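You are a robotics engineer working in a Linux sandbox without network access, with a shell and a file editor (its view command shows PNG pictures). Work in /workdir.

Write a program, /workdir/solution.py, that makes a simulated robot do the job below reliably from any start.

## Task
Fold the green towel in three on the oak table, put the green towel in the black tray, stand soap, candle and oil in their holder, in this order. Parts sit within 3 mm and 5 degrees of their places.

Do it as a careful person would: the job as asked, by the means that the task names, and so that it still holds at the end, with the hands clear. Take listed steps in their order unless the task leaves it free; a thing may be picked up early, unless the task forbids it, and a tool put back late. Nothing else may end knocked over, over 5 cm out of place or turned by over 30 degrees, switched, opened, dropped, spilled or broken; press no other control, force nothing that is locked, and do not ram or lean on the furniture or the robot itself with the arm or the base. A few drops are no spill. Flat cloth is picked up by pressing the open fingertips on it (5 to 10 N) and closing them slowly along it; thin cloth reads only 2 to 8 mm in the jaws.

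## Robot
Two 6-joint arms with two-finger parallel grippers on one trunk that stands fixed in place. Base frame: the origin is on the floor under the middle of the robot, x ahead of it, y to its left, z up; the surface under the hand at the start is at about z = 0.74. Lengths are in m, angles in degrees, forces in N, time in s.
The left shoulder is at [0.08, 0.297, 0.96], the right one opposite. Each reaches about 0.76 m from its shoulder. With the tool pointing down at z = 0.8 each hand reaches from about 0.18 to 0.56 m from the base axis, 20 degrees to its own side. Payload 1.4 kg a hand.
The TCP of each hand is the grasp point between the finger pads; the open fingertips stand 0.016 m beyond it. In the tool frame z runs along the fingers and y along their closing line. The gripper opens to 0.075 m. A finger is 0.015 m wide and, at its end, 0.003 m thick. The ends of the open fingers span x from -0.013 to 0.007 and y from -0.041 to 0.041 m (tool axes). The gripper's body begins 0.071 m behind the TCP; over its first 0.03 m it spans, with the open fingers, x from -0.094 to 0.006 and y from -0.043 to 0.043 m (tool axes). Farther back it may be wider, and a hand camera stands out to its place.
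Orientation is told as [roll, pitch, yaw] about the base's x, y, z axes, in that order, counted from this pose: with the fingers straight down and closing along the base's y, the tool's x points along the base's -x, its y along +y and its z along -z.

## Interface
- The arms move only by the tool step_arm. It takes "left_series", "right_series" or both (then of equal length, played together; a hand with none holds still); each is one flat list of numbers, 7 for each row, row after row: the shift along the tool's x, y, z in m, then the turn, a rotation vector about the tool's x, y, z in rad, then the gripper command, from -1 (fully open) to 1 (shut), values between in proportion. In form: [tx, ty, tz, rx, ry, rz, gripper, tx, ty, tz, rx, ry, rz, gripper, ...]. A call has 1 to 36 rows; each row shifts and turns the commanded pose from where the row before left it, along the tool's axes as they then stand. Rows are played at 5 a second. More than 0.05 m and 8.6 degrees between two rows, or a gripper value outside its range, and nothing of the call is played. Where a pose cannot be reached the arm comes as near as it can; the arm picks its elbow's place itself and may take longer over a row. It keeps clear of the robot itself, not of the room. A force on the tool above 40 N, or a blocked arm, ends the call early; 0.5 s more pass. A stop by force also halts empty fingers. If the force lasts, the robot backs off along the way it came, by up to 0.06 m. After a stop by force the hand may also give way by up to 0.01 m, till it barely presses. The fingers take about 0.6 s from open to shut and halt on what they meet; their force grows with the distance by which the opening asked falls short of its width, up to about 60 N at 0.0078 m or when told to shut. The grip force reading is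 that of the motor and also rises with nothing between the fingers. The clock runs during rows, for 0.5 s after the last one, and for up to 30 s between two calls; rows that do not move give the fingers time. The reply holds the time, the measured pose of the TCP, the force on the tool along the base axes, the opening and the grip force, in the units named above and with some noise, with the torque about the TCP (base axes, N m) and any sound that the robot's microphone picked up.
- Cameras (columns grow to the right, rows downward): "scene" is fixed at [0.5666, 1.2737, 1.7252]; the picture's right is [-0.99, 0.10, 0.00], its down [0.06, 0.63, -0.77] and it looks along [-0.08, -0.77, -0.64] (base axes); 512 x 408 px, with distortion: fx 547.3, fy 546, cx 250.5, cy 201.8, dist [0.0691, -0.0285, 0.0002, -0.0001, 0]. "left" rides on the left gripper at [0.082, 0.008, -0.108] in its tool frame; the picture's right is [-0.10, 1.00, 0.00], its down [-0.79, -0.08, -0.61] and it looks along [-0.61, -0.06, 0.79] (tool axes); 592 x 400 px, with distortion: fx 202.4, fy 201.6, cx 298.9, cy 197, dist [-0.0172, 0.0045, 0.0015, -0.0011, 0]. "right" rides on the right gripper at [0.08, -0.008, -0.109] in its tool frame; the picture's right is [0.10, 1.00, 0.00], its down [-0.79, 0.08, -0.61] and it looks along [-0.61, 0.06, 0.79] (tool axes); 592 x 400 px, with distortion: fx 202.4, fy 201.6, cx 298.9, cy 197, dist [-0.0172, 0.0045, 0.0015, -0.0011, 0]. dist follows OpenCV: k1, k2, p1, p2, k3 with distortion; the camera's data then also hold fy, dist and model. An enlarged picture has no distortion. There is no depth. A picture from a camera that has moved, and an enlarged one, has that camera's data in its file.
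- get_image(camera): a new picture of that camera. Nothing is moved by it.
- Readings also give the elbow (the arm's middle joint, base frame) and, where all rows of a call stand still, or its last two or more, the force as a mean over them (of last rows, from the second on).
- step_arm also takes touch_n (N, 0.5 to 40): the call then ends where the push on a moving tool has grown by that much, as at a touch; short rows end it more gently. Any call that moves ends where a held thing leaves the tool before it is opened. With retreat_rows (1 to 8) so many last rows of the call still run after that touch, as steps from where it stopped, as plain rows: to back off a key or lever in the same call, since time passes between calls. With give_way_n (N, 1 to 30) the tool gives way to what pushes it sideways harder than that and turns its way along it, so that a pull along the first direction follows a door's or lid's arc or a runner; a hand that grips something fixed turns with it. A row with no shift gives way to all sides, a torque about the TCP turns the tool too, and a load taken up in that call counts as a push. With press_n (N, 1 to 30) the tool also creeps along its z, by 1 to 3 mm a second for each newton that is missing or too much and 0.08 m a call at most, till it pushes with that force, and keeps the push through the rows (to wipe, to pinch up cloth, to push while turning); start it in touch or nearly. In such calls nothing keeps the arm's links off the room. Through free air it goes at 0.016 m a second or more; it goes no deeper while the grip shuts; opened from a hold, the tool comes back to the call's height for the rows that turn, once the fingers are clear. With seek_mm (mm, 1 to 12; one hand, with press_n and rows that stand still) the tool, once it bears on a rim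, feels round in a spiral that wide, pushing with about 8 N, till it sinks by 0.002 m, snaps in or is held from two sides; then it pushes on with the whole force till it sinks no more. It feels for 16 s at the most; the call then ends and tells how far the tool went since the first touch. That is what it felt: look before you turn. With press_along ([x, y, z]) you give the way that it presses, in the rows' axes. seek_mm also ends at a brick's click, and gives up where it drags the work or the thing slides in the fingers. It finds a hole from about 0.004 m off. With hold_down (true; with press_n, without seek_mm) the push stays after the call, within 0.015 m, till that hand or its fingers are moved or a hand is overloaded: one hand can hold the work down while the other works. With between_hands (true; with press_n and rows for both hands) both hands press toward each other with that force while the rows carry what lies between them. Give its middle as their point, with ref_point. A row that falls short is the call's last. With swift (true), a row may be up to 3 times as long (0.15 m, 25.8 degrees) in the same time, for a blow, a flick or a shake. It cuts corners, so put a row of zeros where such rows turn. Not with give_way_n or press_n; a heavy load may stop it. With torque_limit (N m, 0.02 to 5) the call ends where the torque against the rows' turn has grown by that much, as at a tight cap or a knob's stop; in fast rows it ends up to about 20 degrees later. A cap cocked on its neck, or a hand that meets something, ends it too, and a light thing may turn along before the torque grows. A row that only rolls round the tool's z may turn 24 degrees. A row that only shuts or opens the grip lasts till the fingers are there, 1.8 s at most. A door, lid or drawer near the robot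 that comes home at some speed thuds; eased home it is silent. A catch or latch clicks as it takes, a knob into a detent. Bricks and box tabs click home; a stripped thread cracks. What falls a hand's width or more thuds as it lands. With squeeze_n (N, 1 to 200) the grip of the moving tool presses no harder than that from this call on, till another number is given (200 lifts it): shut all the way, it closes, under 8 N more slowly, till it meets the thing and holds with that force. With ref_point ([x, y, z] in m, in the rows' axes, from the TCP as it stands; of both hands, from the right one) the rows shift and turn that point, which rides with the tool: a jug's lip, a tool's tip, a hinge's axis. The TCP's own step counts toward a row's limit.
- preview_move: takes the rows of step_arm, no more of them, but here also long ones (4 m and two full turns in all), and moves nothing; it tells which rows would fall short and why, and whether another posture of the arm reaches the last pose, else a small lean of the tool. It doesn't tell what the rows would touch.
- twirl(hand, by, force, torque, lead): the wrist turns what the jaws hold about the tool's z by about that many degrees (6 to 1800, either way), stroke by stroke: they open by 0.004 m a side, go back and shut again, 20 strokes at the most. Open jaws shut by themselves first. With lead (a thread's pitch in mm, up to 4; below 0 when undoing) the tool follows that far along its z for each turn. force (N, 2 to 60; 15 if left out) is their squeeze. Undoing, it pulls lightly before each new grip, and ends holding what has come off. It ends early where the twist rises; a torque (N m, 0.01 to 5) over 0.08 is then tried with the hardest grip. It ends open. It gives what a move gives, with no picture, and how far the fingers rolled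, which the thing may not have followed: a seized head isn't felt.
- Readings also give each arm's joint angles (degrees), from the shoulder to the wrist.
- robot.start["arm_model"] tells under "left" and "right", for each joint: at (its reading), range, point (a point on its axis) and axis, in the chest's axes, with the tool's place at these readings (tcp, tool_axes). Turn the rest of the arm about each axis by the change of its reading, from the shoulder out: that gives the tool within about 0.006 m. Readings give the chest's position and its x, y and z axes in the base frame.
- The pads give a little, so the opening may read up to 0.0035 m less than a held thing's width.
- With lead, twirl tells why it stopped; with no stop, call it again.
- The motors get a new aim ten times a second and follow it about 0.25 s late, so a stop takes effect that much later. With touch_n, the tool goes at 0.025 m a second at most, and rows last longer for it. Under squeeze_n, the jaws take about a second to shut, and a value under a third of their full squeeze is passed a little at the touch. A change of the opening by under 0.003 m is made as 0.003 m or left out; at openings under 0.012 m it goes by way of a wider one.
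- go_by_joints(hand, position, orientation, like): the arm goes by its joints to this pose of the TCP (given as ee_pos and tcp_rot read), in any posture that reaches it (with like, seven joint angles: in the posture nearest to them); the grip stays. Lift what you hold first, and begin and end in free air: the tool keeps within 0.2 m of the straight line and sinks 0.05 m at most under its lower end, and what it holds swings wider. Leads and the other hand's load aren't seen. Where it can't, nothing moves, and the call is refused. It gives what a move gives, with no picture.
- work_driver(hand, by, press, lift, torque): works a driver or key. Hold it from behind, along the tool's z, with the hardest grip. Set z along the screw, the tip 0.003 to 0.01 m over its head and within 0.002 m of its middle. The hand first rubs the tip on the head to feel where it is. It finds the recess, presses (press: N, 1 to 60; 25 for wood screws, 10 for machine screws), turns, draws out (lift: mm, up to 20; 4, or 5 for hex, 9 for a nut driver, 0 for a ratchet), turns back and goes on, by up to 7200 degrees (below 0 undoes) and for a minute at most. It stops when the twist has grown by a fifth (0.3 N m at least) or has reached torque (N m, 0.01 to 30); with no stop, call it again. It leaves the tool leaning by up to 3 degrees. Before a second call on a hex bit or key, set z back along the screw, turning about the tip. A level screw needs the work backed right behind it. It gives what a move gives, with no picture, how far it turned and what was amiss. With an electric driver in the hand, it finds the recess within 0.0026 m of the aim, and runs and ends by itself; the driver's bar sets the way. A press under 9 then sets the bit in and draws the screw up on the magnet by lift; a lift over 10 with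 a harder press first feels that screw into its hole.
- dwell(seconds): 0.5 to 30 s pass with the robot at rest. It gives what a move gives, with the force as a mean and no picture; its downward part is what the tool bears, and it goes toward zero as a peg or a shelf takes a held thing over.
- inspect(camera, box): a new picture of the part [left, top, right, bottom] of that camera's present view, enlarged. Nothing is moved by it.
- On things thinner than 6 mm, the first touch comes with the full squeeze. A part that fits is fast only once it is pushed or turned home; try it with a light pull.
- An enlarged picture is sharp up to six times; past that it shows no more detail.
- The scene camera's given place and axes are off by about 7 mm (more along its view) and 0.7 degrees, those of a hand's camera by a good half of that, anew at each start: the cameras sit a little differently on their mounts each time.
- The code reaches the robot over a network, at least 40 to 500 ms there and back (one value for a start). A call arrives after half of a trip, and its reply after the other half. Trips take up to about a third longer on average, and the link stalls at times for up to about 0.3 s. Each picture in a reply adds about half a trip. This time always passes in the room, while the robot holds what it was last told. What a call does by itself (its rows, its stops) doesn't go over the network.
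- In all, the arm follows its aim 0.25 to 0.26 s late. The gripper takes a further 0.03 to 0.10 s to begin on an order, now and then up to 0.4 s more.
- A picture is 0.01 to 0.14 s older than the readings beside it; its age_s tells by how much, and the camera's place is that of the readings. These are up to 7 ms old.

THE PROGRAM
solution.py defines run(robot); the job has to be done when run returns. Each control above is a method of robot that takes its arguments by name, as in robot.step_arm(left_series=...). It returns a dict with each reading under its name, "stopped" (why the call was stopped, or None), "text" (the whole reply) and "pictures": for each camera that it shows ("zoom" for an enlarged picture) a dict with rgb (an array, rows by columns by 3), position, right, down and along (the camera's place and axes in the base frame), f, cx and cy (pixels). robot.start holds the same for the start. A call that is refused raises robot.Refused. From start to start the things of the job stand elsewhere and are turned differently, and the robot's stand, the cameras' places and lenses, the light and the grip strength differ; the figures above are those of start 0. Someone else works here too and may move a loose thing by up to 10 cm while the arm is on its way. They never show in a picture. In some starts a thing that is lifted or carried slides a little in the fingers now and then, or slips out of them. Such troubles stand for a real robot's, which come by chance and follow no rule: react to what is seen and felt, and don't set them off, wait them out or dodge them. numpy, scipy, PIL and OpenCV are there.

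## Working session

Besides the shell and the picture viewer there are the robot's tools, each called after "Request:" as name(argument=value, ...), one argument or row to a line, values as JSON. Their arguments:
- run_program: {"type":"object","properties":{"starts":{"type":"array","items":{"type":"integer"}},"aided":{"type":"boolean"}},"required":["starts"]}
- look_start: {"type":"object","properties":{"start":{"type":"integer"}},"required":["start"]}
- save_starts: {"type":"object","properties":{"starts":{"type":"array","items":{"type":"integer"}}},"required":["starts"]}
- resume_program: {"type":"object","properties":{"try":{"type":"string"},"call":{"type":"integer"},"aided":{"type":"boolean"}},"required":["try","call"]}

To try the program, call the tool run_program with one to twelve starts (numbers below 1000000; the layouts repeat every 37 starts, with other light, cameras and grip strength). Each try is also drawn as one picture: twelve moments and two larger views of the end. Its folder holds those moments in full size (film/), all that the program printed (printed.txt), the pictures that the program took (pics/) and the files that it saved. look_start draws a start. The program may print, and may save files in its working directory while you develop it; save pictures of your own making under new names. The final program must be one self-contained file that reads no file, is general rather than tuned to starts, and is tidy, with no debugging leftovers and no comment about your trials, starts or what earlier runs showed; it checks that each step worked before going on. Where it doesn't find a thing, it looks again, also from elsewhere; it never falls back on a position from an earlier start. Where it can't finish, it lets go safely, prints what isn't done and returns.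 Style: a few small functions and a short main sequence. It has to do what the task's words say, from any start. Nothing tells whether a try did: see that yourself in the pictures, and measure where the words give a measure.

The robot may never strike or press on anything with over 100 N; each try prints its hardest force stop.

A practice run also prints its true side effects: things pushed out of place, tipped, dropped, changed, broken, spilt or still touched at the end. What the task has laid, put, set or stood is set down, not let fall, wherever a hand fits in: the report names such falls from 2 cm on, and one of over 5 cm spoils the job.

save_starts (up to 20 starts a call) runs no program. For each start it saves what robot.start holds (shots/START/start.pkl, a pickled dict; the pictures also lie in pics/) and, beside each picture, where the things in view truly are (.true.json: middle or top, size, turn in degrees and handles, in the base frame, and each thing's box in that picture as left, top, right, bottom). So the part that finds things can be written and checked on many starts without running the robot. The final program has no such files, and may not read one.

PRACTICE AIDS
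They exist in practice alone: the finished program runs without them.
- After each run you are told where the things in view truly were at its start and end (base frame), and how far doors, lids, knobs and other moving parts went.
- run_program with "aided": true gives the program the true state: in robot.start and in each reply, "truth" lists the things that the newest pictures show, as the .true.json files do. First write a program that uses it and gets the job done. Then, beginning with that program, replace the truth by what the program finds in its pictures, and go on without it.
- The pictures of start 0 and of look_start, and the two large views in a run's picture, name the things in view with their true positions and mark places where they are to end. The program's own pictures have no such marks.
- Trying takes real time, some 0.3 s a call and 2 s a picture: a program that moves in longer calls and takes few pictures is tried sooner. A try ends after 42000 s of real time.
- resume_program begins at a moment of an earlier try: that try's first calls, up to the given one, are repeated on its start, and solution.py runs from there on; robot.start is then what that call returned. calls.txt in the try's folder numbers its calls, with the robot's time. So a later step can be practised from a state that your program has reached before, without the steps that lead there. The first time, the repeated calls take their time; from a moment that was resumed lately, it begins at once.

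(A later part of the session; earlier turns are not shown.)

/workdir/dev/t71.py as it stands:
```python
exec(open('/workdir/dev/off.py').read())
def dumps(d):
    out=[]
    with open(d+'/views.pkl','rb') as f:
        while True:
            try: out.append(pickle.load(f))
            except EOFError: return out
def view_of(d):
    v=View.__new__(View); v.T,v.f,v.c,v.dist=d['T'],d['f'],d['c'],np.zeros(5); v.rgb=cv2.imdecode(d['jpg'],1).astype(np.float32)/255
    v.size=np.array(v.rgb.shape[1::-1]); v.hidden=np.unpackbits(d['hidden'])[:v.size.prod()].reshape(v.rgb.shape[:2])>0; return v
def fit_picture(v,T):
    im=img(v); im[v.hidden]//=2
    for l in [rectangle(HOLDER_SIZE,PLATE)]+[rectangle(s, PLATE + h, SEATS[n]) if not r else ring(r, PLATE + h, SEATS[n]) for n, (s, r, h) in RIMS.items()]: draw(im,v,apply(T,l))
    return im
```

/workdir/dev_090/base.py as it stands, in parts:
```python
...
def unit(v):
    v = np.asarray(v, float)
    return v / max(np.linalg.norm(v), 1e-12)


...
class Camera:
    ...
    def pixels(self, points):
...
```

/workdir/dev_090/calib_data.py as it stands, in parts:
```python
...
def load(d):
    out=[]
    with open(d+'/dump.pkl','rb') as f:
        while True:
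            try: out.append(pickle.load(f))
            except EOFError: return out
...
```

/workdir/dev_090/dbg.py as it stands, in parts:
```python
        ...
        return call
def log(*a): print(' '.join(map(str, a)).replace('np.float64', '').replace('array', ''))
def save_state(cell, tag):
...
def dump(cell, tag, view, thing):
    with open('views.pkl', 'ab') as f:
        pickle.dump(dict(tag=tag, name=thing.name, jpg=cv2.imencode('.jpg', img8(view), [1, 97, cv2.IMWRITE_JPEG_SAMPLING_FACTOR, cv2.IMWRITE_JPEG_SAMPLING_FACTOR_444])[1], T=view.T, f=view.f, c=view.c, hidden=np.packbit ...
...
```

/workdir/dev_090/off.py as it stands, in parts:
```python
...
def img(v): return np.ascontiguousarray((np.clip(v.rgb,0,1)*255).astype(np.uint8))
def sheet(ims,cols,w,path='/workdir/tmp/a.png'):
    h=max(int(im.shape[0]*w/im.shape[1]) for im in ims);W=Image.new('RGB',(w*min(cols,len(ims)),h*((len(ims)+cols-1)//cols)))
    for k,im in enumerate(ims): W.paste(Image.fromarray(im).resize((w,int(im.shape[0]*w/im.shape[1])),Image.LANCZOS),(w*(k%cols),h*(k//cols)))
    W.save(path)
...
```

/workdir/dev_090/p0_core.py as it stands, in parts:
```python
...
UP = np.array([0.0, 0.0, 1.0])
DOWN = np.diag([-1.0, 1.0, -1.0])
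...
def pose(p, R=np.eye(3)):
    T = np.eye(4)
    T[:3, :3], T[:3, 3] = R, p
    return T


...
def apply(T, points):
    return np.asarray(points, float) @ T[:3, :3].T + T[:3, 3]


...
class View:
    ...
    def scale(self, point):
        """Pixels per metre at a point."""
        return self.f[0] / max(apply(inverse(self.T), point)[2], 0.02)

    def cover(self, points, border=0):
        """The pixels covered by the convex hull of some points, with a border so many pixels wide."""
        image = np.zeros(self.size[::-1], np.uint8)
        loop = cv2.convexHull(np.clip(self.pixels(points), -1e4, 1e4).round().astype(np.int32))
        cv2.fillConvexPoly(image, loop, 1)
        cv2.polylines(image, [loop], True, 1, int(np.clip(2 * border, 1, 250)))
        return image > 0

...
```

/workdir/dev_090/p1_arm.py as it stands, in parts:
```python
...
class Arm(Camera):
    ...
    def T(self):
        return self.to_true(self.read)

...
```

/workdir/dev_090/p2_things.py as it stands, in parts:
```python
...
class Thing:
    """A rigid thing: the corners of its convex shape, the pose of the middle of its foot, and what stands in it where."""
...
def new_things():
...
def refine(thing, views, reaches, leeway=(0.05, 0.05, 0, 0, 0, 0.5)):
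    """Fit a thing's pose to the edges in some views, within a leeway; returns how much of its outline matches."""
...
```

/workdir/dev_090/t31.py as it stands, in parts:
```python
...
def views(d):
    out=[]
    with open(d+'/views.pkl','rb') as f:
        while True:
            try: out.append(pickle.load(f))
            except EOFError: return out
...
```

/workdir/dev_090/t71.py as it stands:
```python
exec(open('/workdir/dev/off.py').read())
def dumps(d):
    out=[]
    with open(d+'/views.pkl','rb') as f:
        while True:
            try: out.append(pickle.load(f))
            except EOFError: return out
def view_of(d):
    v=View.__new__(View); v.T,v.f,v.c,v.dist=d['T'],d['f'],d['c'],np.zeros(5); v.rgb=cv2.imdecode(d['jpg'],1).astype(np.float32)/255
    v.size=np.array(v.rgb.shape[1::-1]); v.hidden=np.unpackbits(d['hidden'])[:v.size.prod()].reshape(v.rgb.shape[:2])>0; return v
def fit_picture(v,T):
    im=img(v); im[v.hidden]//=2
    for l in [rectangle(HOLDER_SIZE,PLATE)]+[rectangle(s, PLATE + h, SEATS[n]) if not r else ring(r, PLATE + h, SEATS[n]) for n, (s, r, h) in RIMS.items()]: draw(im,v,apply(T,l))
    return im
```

View /workdir/tmp/a.png

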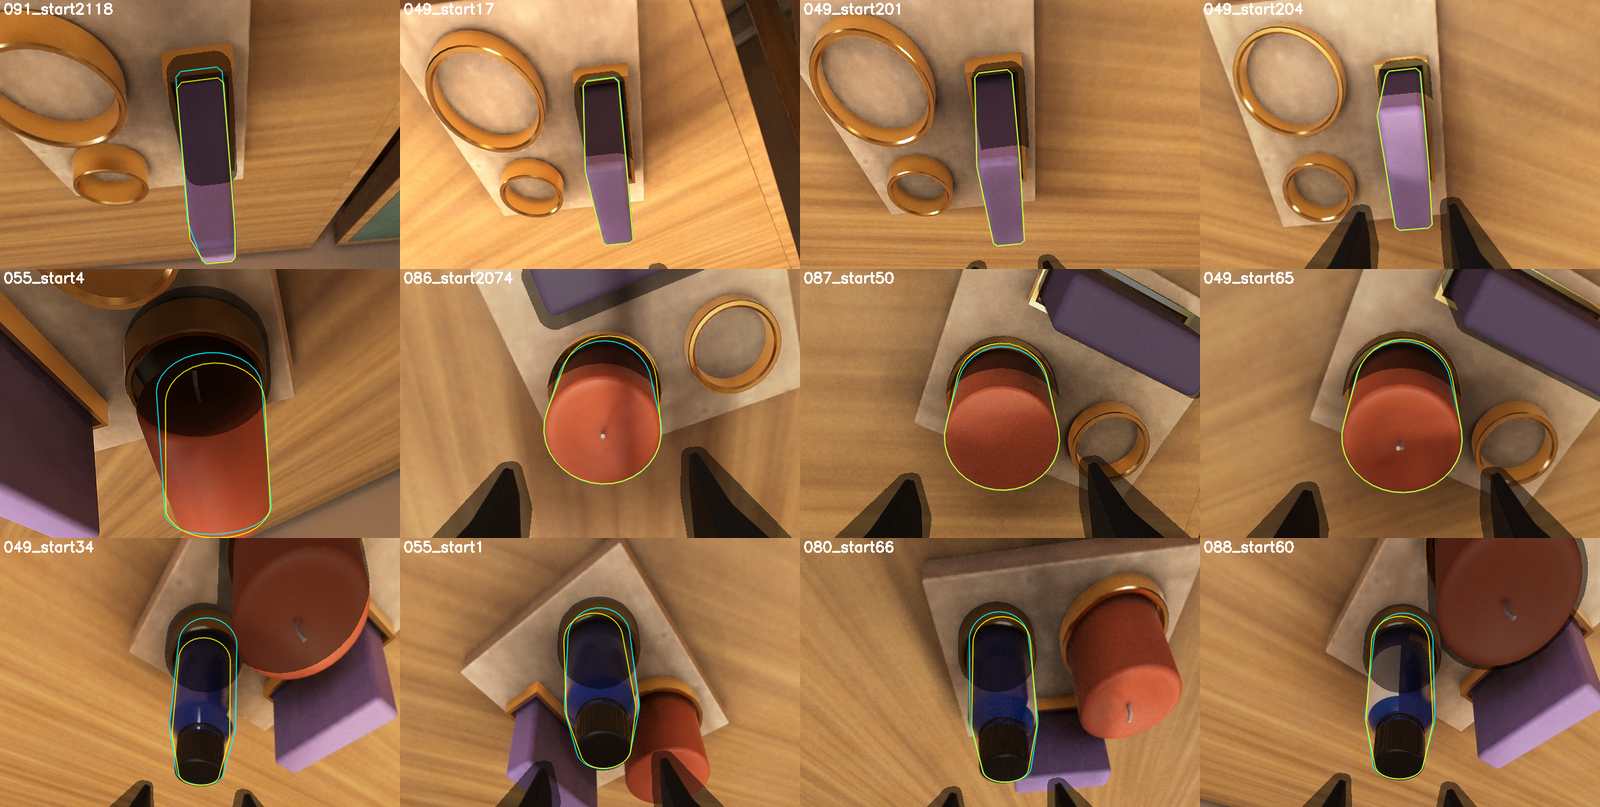

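```bash
cd /workdir; cat > dev/t107.py <<'EOF'
exec(open('/workdir/dev/t71.py').read())
ks=[k for k in pickle.load(open('tmp/placed.pkl','rb')) if k['name']!='oil']
BAD={('runs/091_start2118',0),('runs/050_start304',60),('runs/055_start4',33)}
variants=[(m,lw,re) for m in (0,1,2) for lw in ((0.003,0.003,0.001,0.05,0.05,0.03),(0.003,0.003,0.002,0.1,0.1,0.03),(0.001,0.001,0.001,0.1,0.1,0.03),(0.003,0.003,0.001,0.03,0.03,0.03)) for re in ((0.012,0.006,0.003),)]
res={}
for k in ks:
    v=view_of(k); h0=v.hidden.copy(); it=new_things()[k['name']]; T0=k['things'][k['name']]
    for var in variants:
        m,lw,re=var; it.T=T0; v.hidden=h0.copy(); sc=v.scale(it.middle)
        if m==1: v.hidden|=v.cover(apply(T0,np.minimum(it.shape,[1,1,0.014])),0.004*sc)&~v.cover(apply(T0,it.shape[it.shape[:,2]>it.size[2]-0.003]),0.006*sc)
        it2=it
        if m==2: it2=Thing(it.name,[np.maximum(it.shape,[-1,-1,0.007])],it.size); it2.T=T0
        s=refine(it2,[v],re,lw)
        res.setdefault((k['name'],var),[]).append(((k['run'],k['i']) in BAD,round(np.degrees(np.arccos(it2.T[2,2])),1),round(s,2)))
for key in sorted(res):
    r=res[key]; g=sorted(e[1] for e in r if not e[0]); print(key[0],key[1][:2],'good top',np.array(g[-5:]),'min share',min(e[2] for e in r if not e[0]),'bad',[(float(e[1]),e[2]) for e in r if e[0]])
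EOF
python dev/t107.py; grep -E "SEATED|STAGE|DROP|examine" runs/087_start50/log.txt | head -20
```

```text
candle (0, (0.001, 0.001, 0.001, 0.1, 0.1, 0.03)) good top [ 7.2  9.7 10.3 11.2 17.4] min share 0.7 bad [(13.0, 0.58)]
candle (0, (0.003, 0.003, 0.001, 0.03, 0.03, 0.03)) good top [ 7.5  7.7  9.3 12.9 16.5] min share 0.7 bad [(12.3, 0.61)]
candle (0, (0.003, 0.003, 0.001, 0.05, 0.05, 0.03)) good top [15.3 15.5 15.7 16.1 16.9] min share 0.7 bad [(13.2, 0.58)]
candle (0, (0.003, 0.003, 0.002, 0.1, 0.1, 0.03)) good top [ 9.2 10.1 11.  16.5 16.7] min share 0.71 bad [(13.4, 0.58)]
candle (1, (0.001, 0.001, 0.001, 0.1, 0.1, 0.03)) good top [3.  3.1 3.1 3.5 4.3] min share 0.95 bad [(19.3, 0.4)]
candle (1, (0.003, 0.003, 0.001, 0.03, 0.03, 0.03)) good top [1.7 1.9 1.9 2.  2.6] min share 0.94 bad [(1.3, 0.63)]
candle (1, (0.003, 0.003, 0.001, 0.05, 0.05, 0.03)) good top [2.5 2.6 2.7 3.3 3.6] min share 0.95 bad [(2.3, 0.61)]
candle (1, (0.003, 0.003, 0.002, 0.1, 0.1, 0.03)) good top [3.4 3.4 3.6 3.8 3.9] min share 0.95 bad [(14.8, 0.69)]
candle (2, (0.001, 0.001, 0.001, 0.1, 0.1, 0.03)) good top [ 8.3  8.3  8.4  9.2 10.8] min share 0.91 bad [(7.4, 0.57)]
candle (2, (0.003, 0.003, 0.001, 0.03, 0.03, 0.03)) good top [ 8.   8.1  8.1  8.8 10.4] min share 0.91 bad [(27.4, 0.55)]
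candle (2, (0.003, 0.003, 0.001, 0.05, 0.05, 0.03)) good top [ 8.   8.   8.1  8.9 10.5] min share 0.91 bad [(31.7, 0.53)]
candle (2, (0.003, 0.003, 0.002, 0.1, 0.1, 0.03)) good top [ 8.2  8.3  8.3  9.2 10.7] min share 0.91 bad [(19.2, 0.53)]
soap (0, (0.001, 0.001, 0.001, 0.1, 0.1, 0.03)) good top [ 7.1  7.9  8.4  9.4 19.2] min share 0.87 bad [(9.0, 1.0), (9.5, 1.0)]
soap (0, (0.003, 0.003, 0.001, 0.03, 0.03, 0.03)) good top [4.  4.1 4.3 4.4 8.3] min share 0.87 bad [(5.4, 0.98), (8.5, 1.0)]
soap (0, (0.003, 0.003, 0.001, 0.05, 0.05, 0.03)) good top [4.4 4.4 4.6 5.7 8.4] min share 0.87 bad [(6.7, 0.98), (8.5, 1.0)]
soap (0, (0.003, 0.003, 0.002, 0.1, 0.1, 0.03)) good top [4.8 5.5 6.4 6.6 8.4] min share 0.87 bad [(9.3, 1.0), (8.7, 1.0)]
soap (1, (0.001, 0.001, 0.001, 0.1, 0.1, 0.03)) good top [3.2 3.2 3.6 3.6 4.5] min share 0.99 bad [(8.5, 1.0), (4.5, 0.97)]
soap (1, (0.003, 0.003, 0.001, 0.03, 0.03, 0.03)) good top [1.  1.1 1.1 1.4 1.6] min share 0.99 bad [(4.9, 1.0), (3.9, 1.0)]
soap (1, (0.003, 0.003, 0.001, 0.05, 0.05, 0.03)) good top [1.6 1.6 1.8 1.8 1.9] min share 1.0 bad [(6.5, 1.0), (4.5, 1.0)]
soap (1, (0.003, 0.003, 0.002, 0.1, 0.1, 0.03)) good top [2.3 2.4 2.4 2.7 2.9] min share 0.99 bad [(9.1, 1.0), (6.3, 0.98)]
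soap (2, (0.001, 0.001, 0.001, 0.1, 0.1, 0.03)) good top [3.7 3.8 4.  4.1 4.3] min share 0.99 bad [(2.6, 1.0), (0.5, 0.95)]
soap (2, (0.003, 0.003, 0.001, 0.03, 0.03, 0.03)) good top [2.2 2.5 2.5 2.7 3.4] min share 0.99 bad [(1.8, 1.0), (0.6, 0.96)]
soap (2, (0.003, 0.003, 0.001, 0.05, 0.05, 0.03)) good top [3.1 3.2 3.3 3.4 3.5] min share 0.99 bad [(2.3, 1.0), (0.7, 0.96)]
soap (2, (0.003, 0.003, 0.002, 0.1, 0.1, 0.03)) good top [3.6 3.6 3.9 4.  4.2] min share 0.99 bad [(2.9, 1.0), (1.1, 0.96)]
Trouble: STAGED DROP 6/9
FAILED STAGED DROP 6/9 ['do_item', 'stand_in_holder', 'bring', 'move']
examine soap [0. 0. 1.] [  0.2   0.5   0.  -88.8]
examine candle [0. 0. 1.] [ 0.3 -0.   0.5 -0. ]
examine oil [0. 0. 1.] [ 0.3 -1.6  0.  -0. ]
SEATED left 0.95 ('soap', ([ 0.1, -0.9]), (0.016), (89.0))
Trouble: STAGED DROP 9/12
FAILED STAGED DROP 9/12 ['do_item', 'stand_in_holder', 'bring', 'move']
examine candle [0. 0. 1.] [ 0.5  0.8  0.5 -0. ]
examine oil [0. 0. 1.] [ 0.3 -1.6  0.  -0. ]
examine candle [0. 0. 1.] [ 0.3  0.8  0.5 -0. ]
examine oil [0. 0. 1.] [ 0.1 -1.9  0.  -0. ]
examine candle [-0.92  0.38  0.  ] [-0.3  2.   0.  -0. ]
examine oil [0. 0. 1.] [ 0.8 -1.8  0.  -0. ]
SEATED left 1.0 ('candle', ([1. , 0.1]), (0.0155), (-13.0))
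Trouble: STAGED DROP 10/18
FAILED STAGED DROP 10/18 ['do_item', 'stand_in_holder', 'bring', 'move']
examine oil [0. 0. 1.] [ 1.2  0.7  0.  -0. ]
SEATED left 0.9 ('oil', ([-0.1,  0.5]), (0.016), (-76.0))
```

```bash
cd /workdir; cat > dev/t108.py <<'EOF'
exec(open('/workdir/dev/t71.py').read())
ks=pickle.load(open('tmp/placed.pkl','rb'))
print([(k['run'][5:],k['name'],k['raw']['tilt']) for k in ks if k['raw'] and k['raw'].get('tilt',0)>3 and k['name']!='soap'])
ds=dumps('runs/087_start50')
ims=[]
for i,k in enumerate(ds):
    if k['name']=='candle' and i>10 or (i>30 and k['name']=='holder'):
        print(i,k['tag'],k['raw']); ims.append(img(view_of(k)))
sheet(ims[-8:],4,400)
EOF
python dev/t108.py
```

```text
[('055_start4', 'candle', 113), ('087_start50', 'candle', 180), ('088_start58', 'candle', 180), ('088_start61', 'candle', 180), ('088_start66', 'candle', 180)]
12 find {'name': 'votive candle', 'centre': [0.411, 0.117, 0.767], 'size': [0.046, 0.046, 0.055], 'yaw': -176.0, 'tilt': 0, 'foot_top_z': [0.74, 0.795]}
15 pick {'name': 'votive candle', 'centre': [0.411, 0.117, 0.767], 'size': [0.046, 0.046, 0.055], 'yaw': -176.0, 'tilt': 0, 'foot_top_z': [0.74, 0.795]}
16 find {'name': 'votive candle', 'centre': [0.464, 0.274, 0.767], 'size': [0.046, 0.046, 0.055], 'yaw': -160.0, 'tilt': 0, 'foot_top_z': [0.74, 0.795]}
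19 pick {'name': 'votive candle', 'centre': [0.508, 0.302, 0.767], 'size': [0.046, 0.046, 0.055], 'yaw': -158.0, 'tilt': 0, 'foot_top_z': [0.74, 0.795]}
20 find {'name': 'votive candle', 'centre': [0.508, 0.302, 0.767], 'size': [0.046, 0.046, 0.055], 'yaw': -158.0, 'tilt': 0, 'foot_top_z': [0.74, 0.795]}
23 pick {'name': 'votive candle', 'centre': [0.508, 0.302, 0.767], 'size': [0.046, 0.046, 0.055], 'yaw': -158.0, 'tilt': 0, 'foot_top_z': [0.74, 0.795]}
24 find {'name': 'votive candle', 'centre': [0.53, 0.317, 0.763], 'size': [0.046, 0.046, 0.055], 'yaw': -111.0, 'tilt': 90, 'foot_top_z': [0.732, 0.794]}
27 pick {'name': 'votive candle', 'centre': [0.53, 0.317, 0.763], 'size': [0.046, 0.046, 0.055], 'yaw': -111.0, 'tilt': 90, 'foot_top_z': [0.732, 0.794]}
28 pick {'name': 'votive candle', 'centre': [0.469, 0.243, 0.768], 'size': [0.046, 0.046, 0.055], 'yaw': -141.0, 'tilt': 180, 'foot_top_z': [0.74, 0.795]}
30 placed {'name': 'votive candle', 'centre': [0.447, 0.382, 0.783], 'size': [0.046, 0.046, 0.055], 'yaw': -125.0, 'tilt': 180, 'foot_top_z': [0.756, 0.811]}
32 find {'name': 'stone holder', 'centre': [0.438, 0.415, 0.755], 'size': [0.128, 0.109, 0.03], 'yaw': 68.0, 'tilt': 0, 'foot_top_z': [0.74, 0.77]}
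35 find {'name': 'stone holder', 'centre': [0.438, 0.415, 0.755], 'size': [0.128, 0.109, 0.03], 'yaw': 68.0, 'tilt': 0, 'foot_top_z': [0.74, 0.77]}
37 seat {'name': 'stone holder', 'centre': [0.438, 0.415, 0.755], 'size': [0.128, 0.109, 0.03], 'yaw': 68.0, 'tilt': 0, 'foot_top_z': [0.74, 0.77]}
```

View /workdir/tmp/a.png

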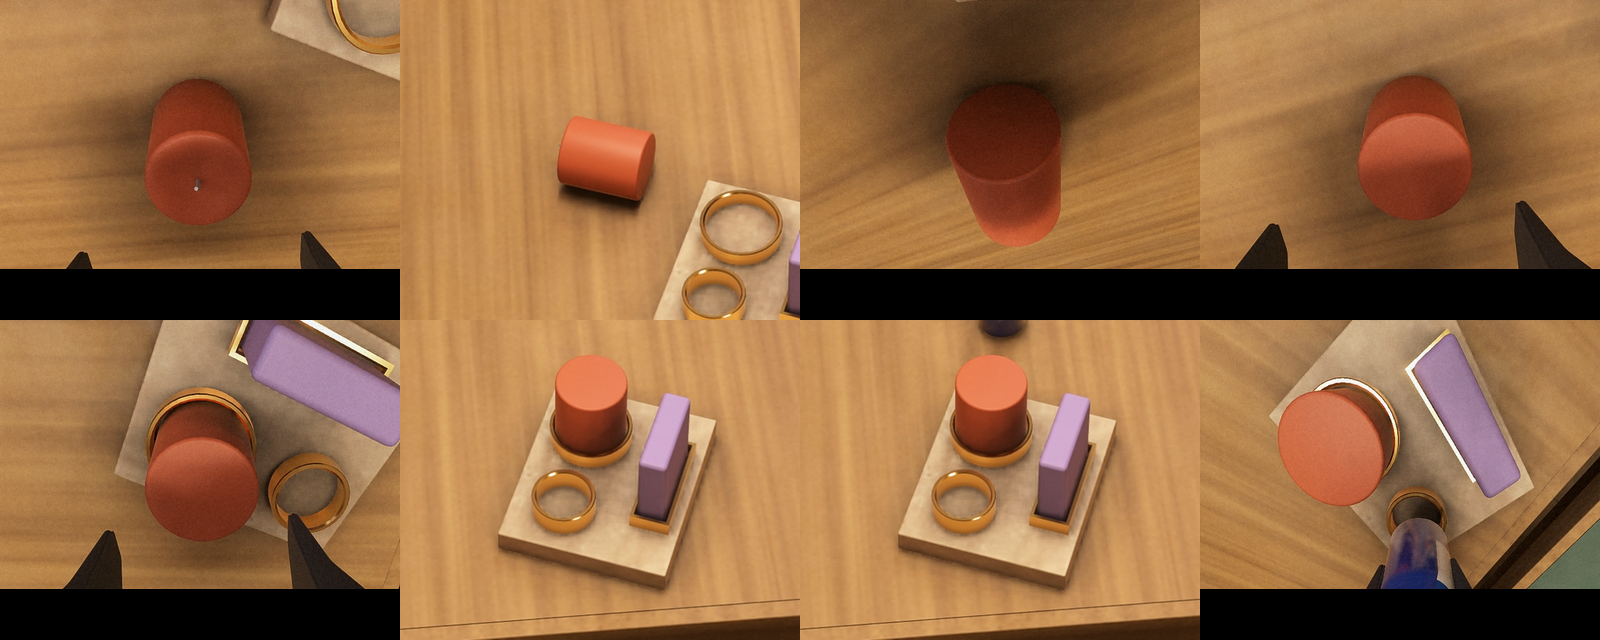

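```bash
cd /workdir; cat dev/x31.py; for f in runs/0[6-9]*/log.txt; do grep -H "^examine candle" $f | grep -v "\[0. 0. 1.\]" | grep -v "0.  1.\]" | sed 's/runs.//;s/.log.txt//' ; done; cat > dev/t109.py <<'EOF'
exec(open('/workdir/dev/t71.py').read())
import os
for d in sorted(glob.glob('runs/0[5-9]*/views.pkl')):
    ds=dumps(os.path.dirname(d))
    for n in ('candle','oil'):
        t=[k['raw']['tilt'] for k in ds if k['name']==n and k['raw'] and 'tilt' in k['raw']]
        t=[a for a,b in zip(t,[None]+t) if a!=b]
        if len(t)>1: print(d[5:-10],n,t)
EOF
python dev/t109.py
```

```text
_move, DROP = move, [None]
def move(paths, step=0.04, rest=0):
    if DROP[0] is not None and step == 0.025 and rest == 2:
        rows = rows_along(paths, step, 2); arm = next(iter(rows)); n = len(rows[arm]) - 2; k = max(2, round(DROP[0] * n)); DROP[0] = None
        w = min(arm.width + 0.012, WIDEST)
        play({arm: [(T, o if i < k - 2 else w) for i, (T, o) in enumerate(rows[arm][:k + 1])]})
        raise Failed('STAGED DROP %d/%d' % (k, n))
    _move(paths, step, rest)
def experiment(robot):
    cell = quick_cell(robot); rng = np.random.default_rng(start_number(robot) + SEED)
    plan = find_towel(cell)
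    cell.lane, cell.heap = choose_lane(cell), plan.grid[::6, ::6][plan.mask[::6, ::6]] + 0.04 * UP
    while len(cell.seated) < 3:
        DROP[0] = rng.uniform(0.3, 0.8); ok = persist(cell, do_item, 6); log('DONE', ok)
        if not ok: break
    park(*cell.arms); cell.scene.look()
    log('RESULT', [true_in_holder(cell, cell.things[n]) for n in ITEMS])
SEED = 1000 * 0
079_start65:examine candle [-0.9  -0.12  0.42] [-7.7 -1.9  5.9 -0. ]
079_start69:examine candle [-0.37  0.86  0.34] [ 1.1  2.3 -1.7  0. ]
079_start69:examine candle [-0.37  0.86  0.34] [ 1.1  2.5 -1.8  0. ]
079_start69:examine candle [-0.37  0.86  0.35] [ 1.   1.9 -1.5  0. ]
079_start69:examine candle [-0.36  0.87  0.34] [ 1.   2.2 -1.8  0. ]
087_start40:examine candle [ 0.3   0.95 -0.01] [ 1.   1.6 -2.4 -0. ]
087_start50:examine candle [-0.92  0.38  0.  ] [-0.3  2.   0.  -0. ]
087_start55:examine candle [-1.    0.01  0.  ] [ 1.  -0.7  0.   0. ]
088_start58:examine candle [ 0.97 -0.24  0.  ] [ 0.2  0.3  0.  -0. ]
088_start61:examine candle [1.   0.07 0.  ] [ 0.7 -0.1  0.   0. ]
088_start62:examine candle [-0.76 -0.65  0.  ] [-0.8  1.   0.   0. ]
088_start66:examine candle [-0.71 -0.7   0.  ] [-0.3  0.4  0.  -0. ]
050_start304 oil [0, 90]
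054_start156 candle [0, 90, 0]
055_start1 candle [0, 90, 0]
055_start10 candle [0, 90, 0]
055_start11 oil [0, 90, 0]
055_start13 candle [0, 90, 0]
055_start14 oil [0, 90]
055_start2 oil [0, 90]
055_start4 candle [0, 90, 113]
055_start5 oil [0, 90, 0]
069_start60 oil [0, 90]
079_start193 oil [0, 81]
079_start62 oil [0, 82, 90]
079_start63 oil [0, 71, 0]
079_start65 candle [0, 69, 0]
079_start66 oil [0, 71]
079_start67 oil [0, 82]
079_start69 candle [0, 68]
079_start70 oil [0, 90, 0]
079_start71 oil [0, 80]
087_start40 candle [0, 90, 0]
087_start49 oil [0, 66, 67, 90, 0]
087_start50 candle [0, 90, 180]
087_start51 oil [0, 90, 0]
087_start52 oil [0, 90, 0]
087_start54 oil [0, 90, 0]
087_start55 candle [0, 90, 0]
088_start56 oil [0, 90, 0]
088_start57 oil [0, 90, 0]
088_start58 candle [0, 90, 180]
088_start59 oil [0, 90, 0]
088_start61 candle [0, 90, 180]
088_start61 oil [0, 90, 0]
088_start62 candle [0, 90, 0]
088_start63 oil [0, 43, 90, 0]
088_start65 oil [0, 91]
088_start66 candle [0, 90, 180]
088_start66 oil [0, 90, 0]
089_start65 oil [91, 90, 0]
```

```bash
cd /workdir; cat > dev/t110.py <<'EOF'
exec(open('/workdir/dev/t71.py').read())
import re
ims=[]
for r in ('087_start50','088_start58','088_start61','088_start66','087_start40','087_start55','088_start62','079_start65'):
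    ex=[l for l in open(f'runs/{r}/log.txt') if l.startswith('examine')]
    fs=sorted(glob.glob(f'runs/{r}/dbg_*_examine.png'),key=lambda f:int(f.split('dbg_')[1].split('_')[0]))
    for i,l in enumerate(ex):
        if l.startswith('examine candle') and '1.]' not in l.split(']')[0]+']':
            for f in fs[2*i:2*i+2]:
                im=np.array(Image.open(f).convert('RGB')); cv2.putText(im,r,(5,20),0,0.7,(255,255,255),2); ims.append(im)
            break
sheet(ims,4,420)
EOF
python dev/t110.py
```

```text
(no output)
```

View /workdir/tmp/a.png

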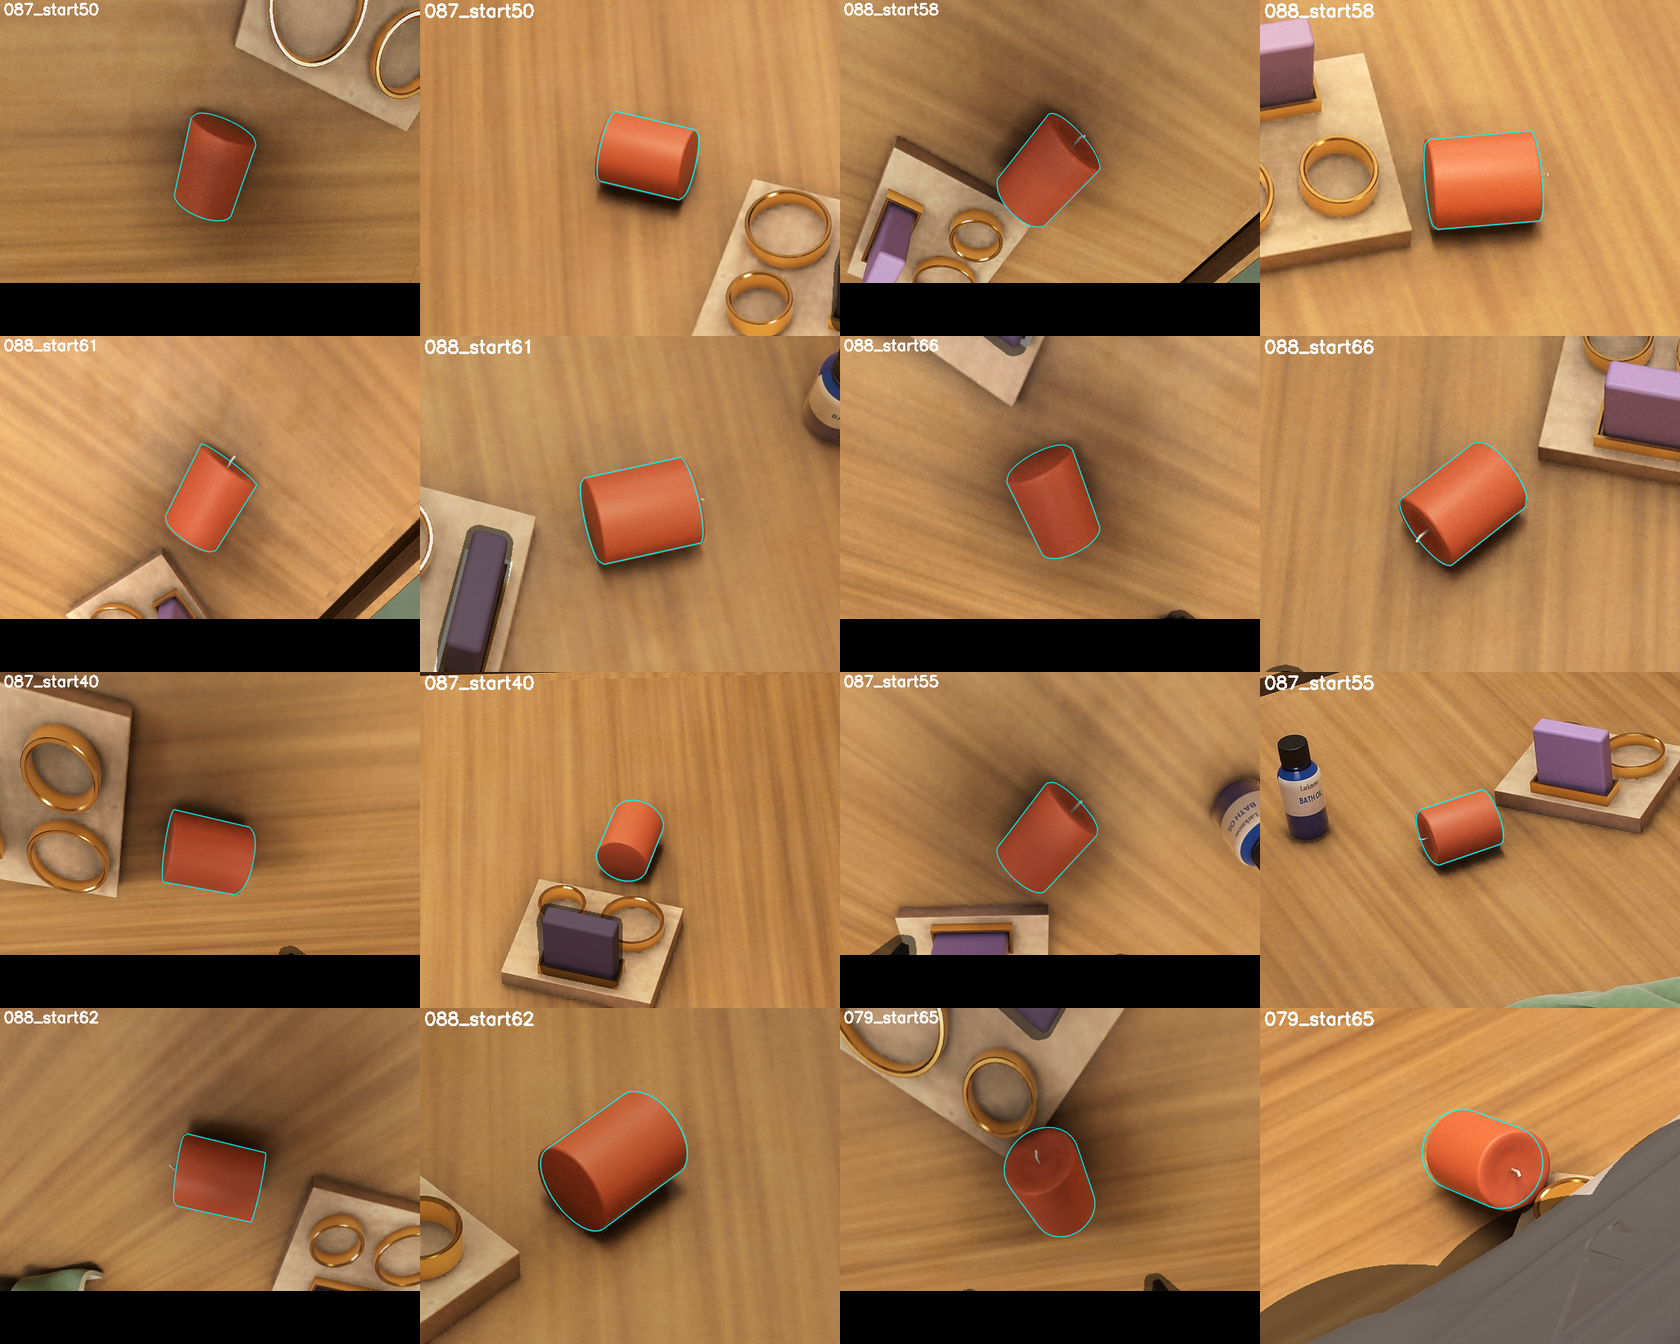

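```bash
cd /workdir; cat > dev/t111.py <<'EOF'
exec(open('/workdir/dev/t71.py').read())
import os
FLIP=pose(0.055*UP,DOWN)
out=[]
for d in sorted(glob.glob('runs/0[4-9]*/views.pkl')):
    ds=[k for k in dumps(os.path.dirname(d)) if k['name']=='candle' and k['raw'] and 'tilt' in k['raw']]
    for i,k in enumerate(ds):
        t=k['raw']['tilt']; T=k['things']['candle']; k['run']=d[5:-10]
        if t==0 and T[2,2]>0.99: pass
        elif t==180: T=T@FLIP
        elif t==90:
            nxt=[j for j in ds[i:] if j['tag']=='pick' and j['raw']['centre']==k['raw']['centre']]
            if not nxt or ds[-1]['raw']['tilt'] not in (0,180): continue
            T=nxt[0]['things']['candle']@(FLIP if ds[-1]['raw']['tilt']==180 else np.eye(4))
        else: continue
        k['pose']=T; out.append(k)
pickle.dump(out,open('tmp/candles.pkl','wb')); print(len(out))
EOF
python dev/t111.py; cat > dev/t112.py <<'EOF'
exec(open('/workdir/dev/t71.py').read())
FLIP=pose(0.055*UP,DOWN)
ks=pickle.load(open('tmp/candles.pkl','rb'))
def mark(T,view):
    wick,(r,g,b)=apply(T,[[0,0,0.053],[0,0,0.06]]),view.smooth
    width=0.003*view.scale(wick[0]); where=view.cover(wick,width)
    facing=unit(view.T[:3,3]-wick[0])@T[:3,2]
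    if view.hidden[where].any() or not where.any(): return None
    pale=cv2.morphologyEx(b/(r+0.05),cv2.MORPH_TOPHAT,cv2.getStructuringElement(cv2.MORPH_ELLIPSE,(int(1.5*width)|1,)*2))
    return round(float(pale[where].max()),3),round(facing,2),round(width,1)
pos,neg=[],[]
for k in ks:
    v=view_of(k); it=new_things()['candle']; it.T=k['pose']
    if k['raw']['tilt']==90: refine(it,[v],(0.012,0.006,0.003),(0.004,0.004,0,0,0,0.05))
    for T,l in ((it.T,pos),(it.T@FLIP,neg)):
        m=mark(T,v)
        if m and m[1]>-0.15:
            c=v.pixels(apply(T,0.055*UP)); h=int(0.03*v.scale(T[:3,3])); im=cv2.resize(cv2.getRectSubPix(img(v),(2*h,2*h),tuple(map(float,c))),(200,200)); cv2.putText(im,'%.2f'%m[0],(5,20),0,0.6,(255,255,255),2)
            l.append((*m,k['run'],k['tag'],k['raw']['tilt'],im))
pos.sort(key=lambda e:e[0]); neg.sort(key=lambda e:-e[0])
print(len(pos),np.percentile([e[0] for e in pos],[1,5,25,50]),len(neg),np.percentile([e[0] for e in neg],[50,90]))
for e in pos[:16]: print('pos',*e[:-1])
for e in neg[:8]: print('neg',*e[:-1])
print([e[:2] for e in pos if e[5]==90])
sheet([e[-1] for e in pos[:16]+neg[:8]],8,200)
EOF
python dev/t112.py | sed 's/np.float64//g'
```

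```text
1255Traceback (most recent call last):
  File "/workdir/dev/t112.py", line 13, in <module>
    v=view_of(k); it=new_things()['candle']; it.T=k['pose']
  File "<string>", line 9, in view_of
KeyError: 'jpg'
```

View /workdir/tmp/a.png

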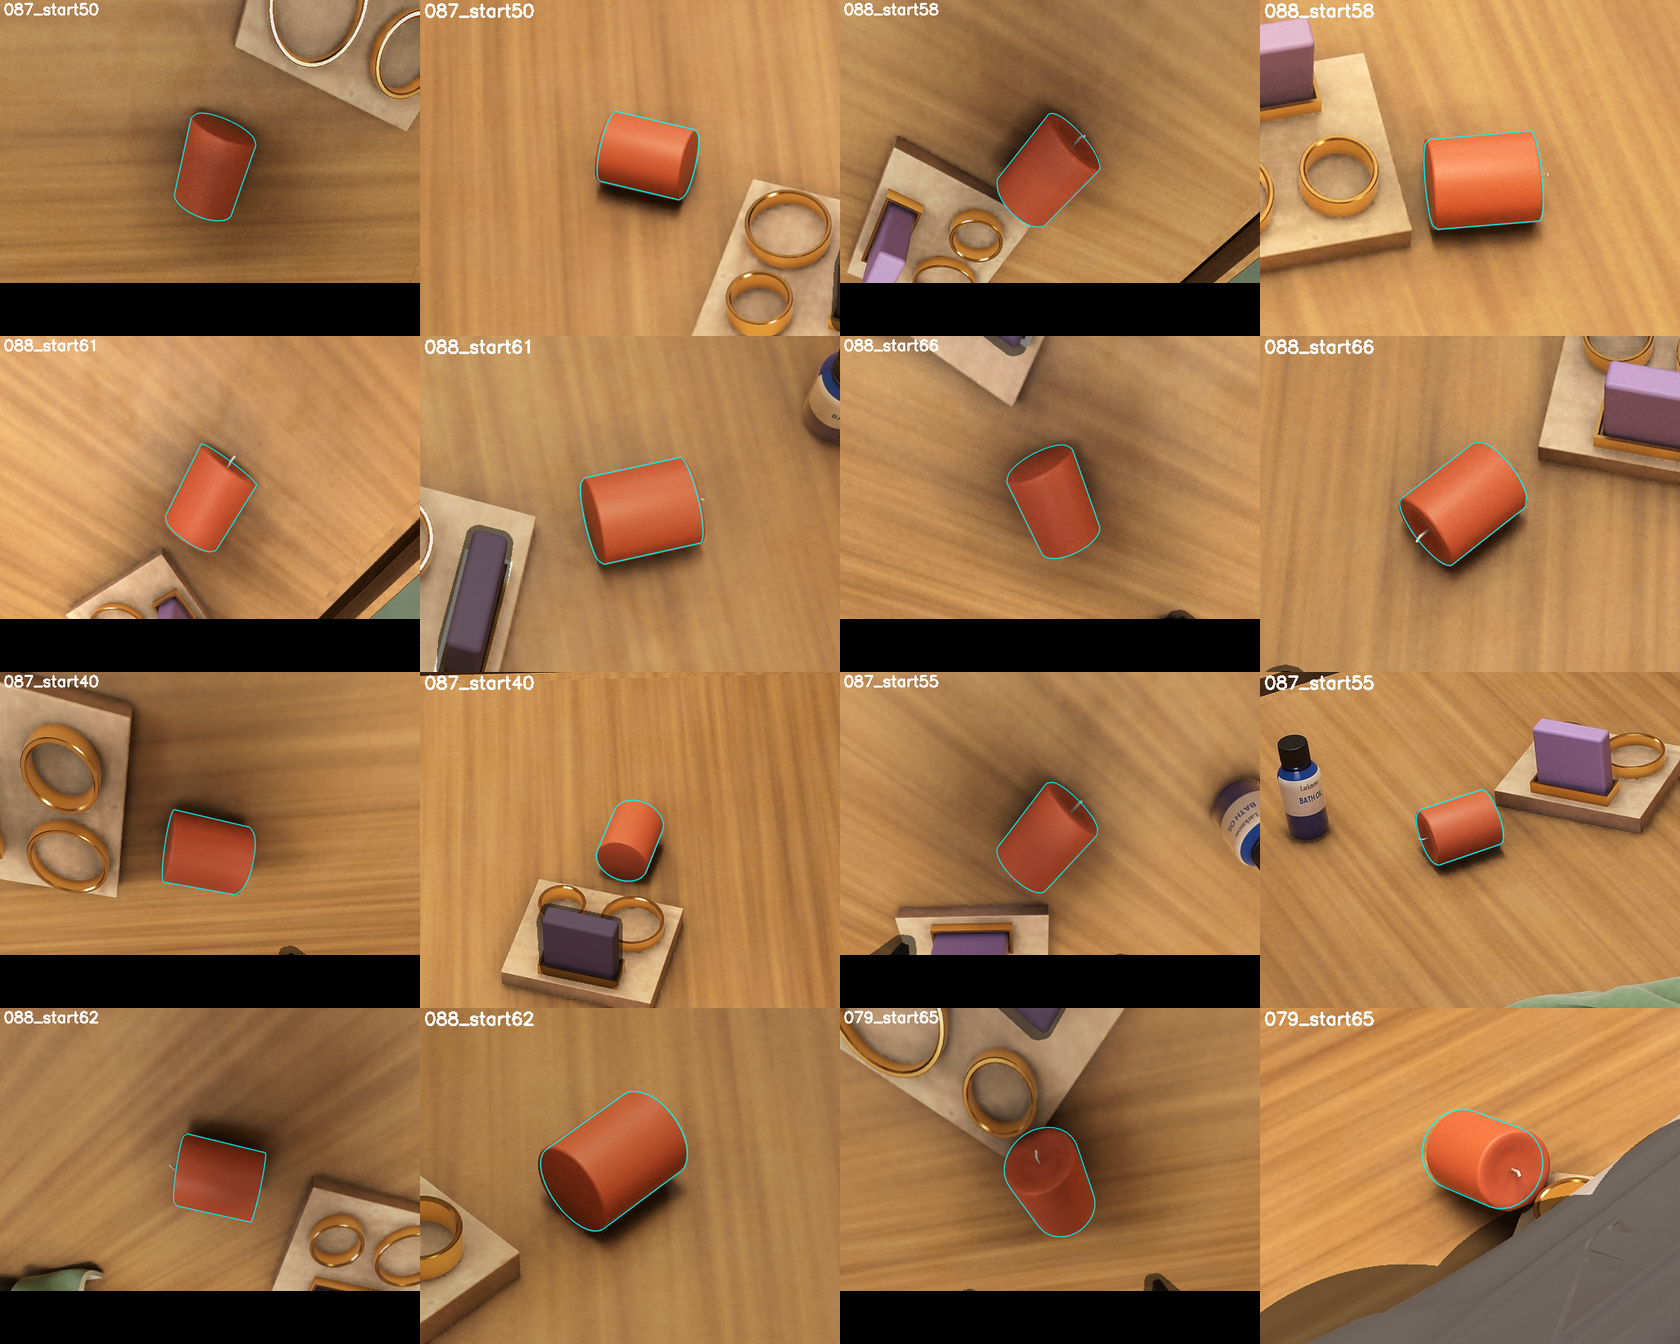

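```bash
cd /workdir; sed -i "s/^ks=pickle.load(open('tmp\/candles.pkl','rb'))/ks=[k for k in pickle.load(open('tmp\/candles.pkl','rb')) if 'jpg' in k]/" dev/t112.py; python dev/t112.py | sed 's/np.float64//g'
```

```text
1162 [0.032 0.177 0.283 0.37 ] 48 [0.032 0.048]
pos 0.009 0.99 11.4 043_start55 pick 0
pos 0.017 0.8 10.2 088_start59 pick 0
pos 0.018 0.73 9.5 055_start1 pick 0
pos 0.021 0.87 11.3 050_start204 pick 0
pos 0.021 0.91 11.5 056_start412 pick 0
pos 0.021 0.89 10.8 059_start59 pick 0
pos 0.021 0.48 10.1 063_start193 pick 0
pos 0.023 0.56 12.5 054_start8 pick 0
pos 0.024 0.58 10.8 055_start3 pick 0
pos 0.026 0.85 10.8 049_start204 pick 0
pos 0.028 0.89 10.8 059_start55 pick 0
pos 0.03 0.74 9.9 069_start60 pick 0
pos 0.033 0.49 10.3 088_start45 pick 0
pos 0.033 0.91 10.8 088_start60 pick 0
pos 0.035 0.77 9.6 052_start45 pick 0
pos 0.037 0.8 9.7 050_start7 pick 0
neg 0.097 0.73 11.3 087_start50 pick 90
neg 0.078 0.73 11.3 088_start66 pick 90
neg 0.053 0.9 11.0 087_start50 placed 180
neg 0.05 0.76 11.2 055_start13 find 90
neg 0.049 0.91 11.2 087_start50 pick 180
neg 0.048 0.71 11.3 088_start61 pick 90
neg 0.047 0.55 7.9 055_start1 find 90
neg 0.047 0.88 10.6 088_start66 pick 180
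[(0.32, (-0.1)), (0.336, (-0.1)), (0.337, (0.02)), (0.364, (-0.09)), (0.404, (-0.1)), (0.422, (0.02)), (0.427, (0.06)), (0.445, (0.83)), (0.447, (0.02)), (0.447, (0.24)), (0.45, (0.13)), (0.452, (0.12)), (0.466, (0.31)), (0.472, (0.31)), (0.479, (0.08)), (0.499, (0.27)), (0.511, (0.24)), (0.517, (0.85)), (0.525, (0.15)), (0.532, (0.15)), (0.533, (0.29)), (0.535, (0.49)), (0.536, (0.53)), (0.537, (0.49)), (0.537, (0.49)), (0.538, (0.49)), (0.541, (0.49)), (0.543, (0.49)), (0.551, (0.49)), (0.552, (0.49)), (0.554, (0.16)), (0.557, (0.49)), (0.558, (0.52)), (0.56, (0.49)), (0.561, (0.52)), (0.563, (0.52)), (0.564, (0.52)), (0.564, (0.85)), (0.565, (0.52)), (0.568, (0.52)), (0.568, (0.52)), (0.569, (0.52)), (0.569, (0.16)), (0.576, (0.5)), (0.576, (0.42)), (0.586, (0.5)), (0.589, (0.21)), (0.59, (0.52)), (0.592, (0.52)), (0.593, (0.43)), (0.594, (0.83)), (0.597, (0.29)), (0.604, (0.84)), (0.607, (0.84)), (0.61, (0.79)), (0.621, (0.79)), (0.63, (0.3)), (0.633, (0.53)), (0.654, (0.53)), (0.694, (0.59)), (0.713, (0.59))]
```

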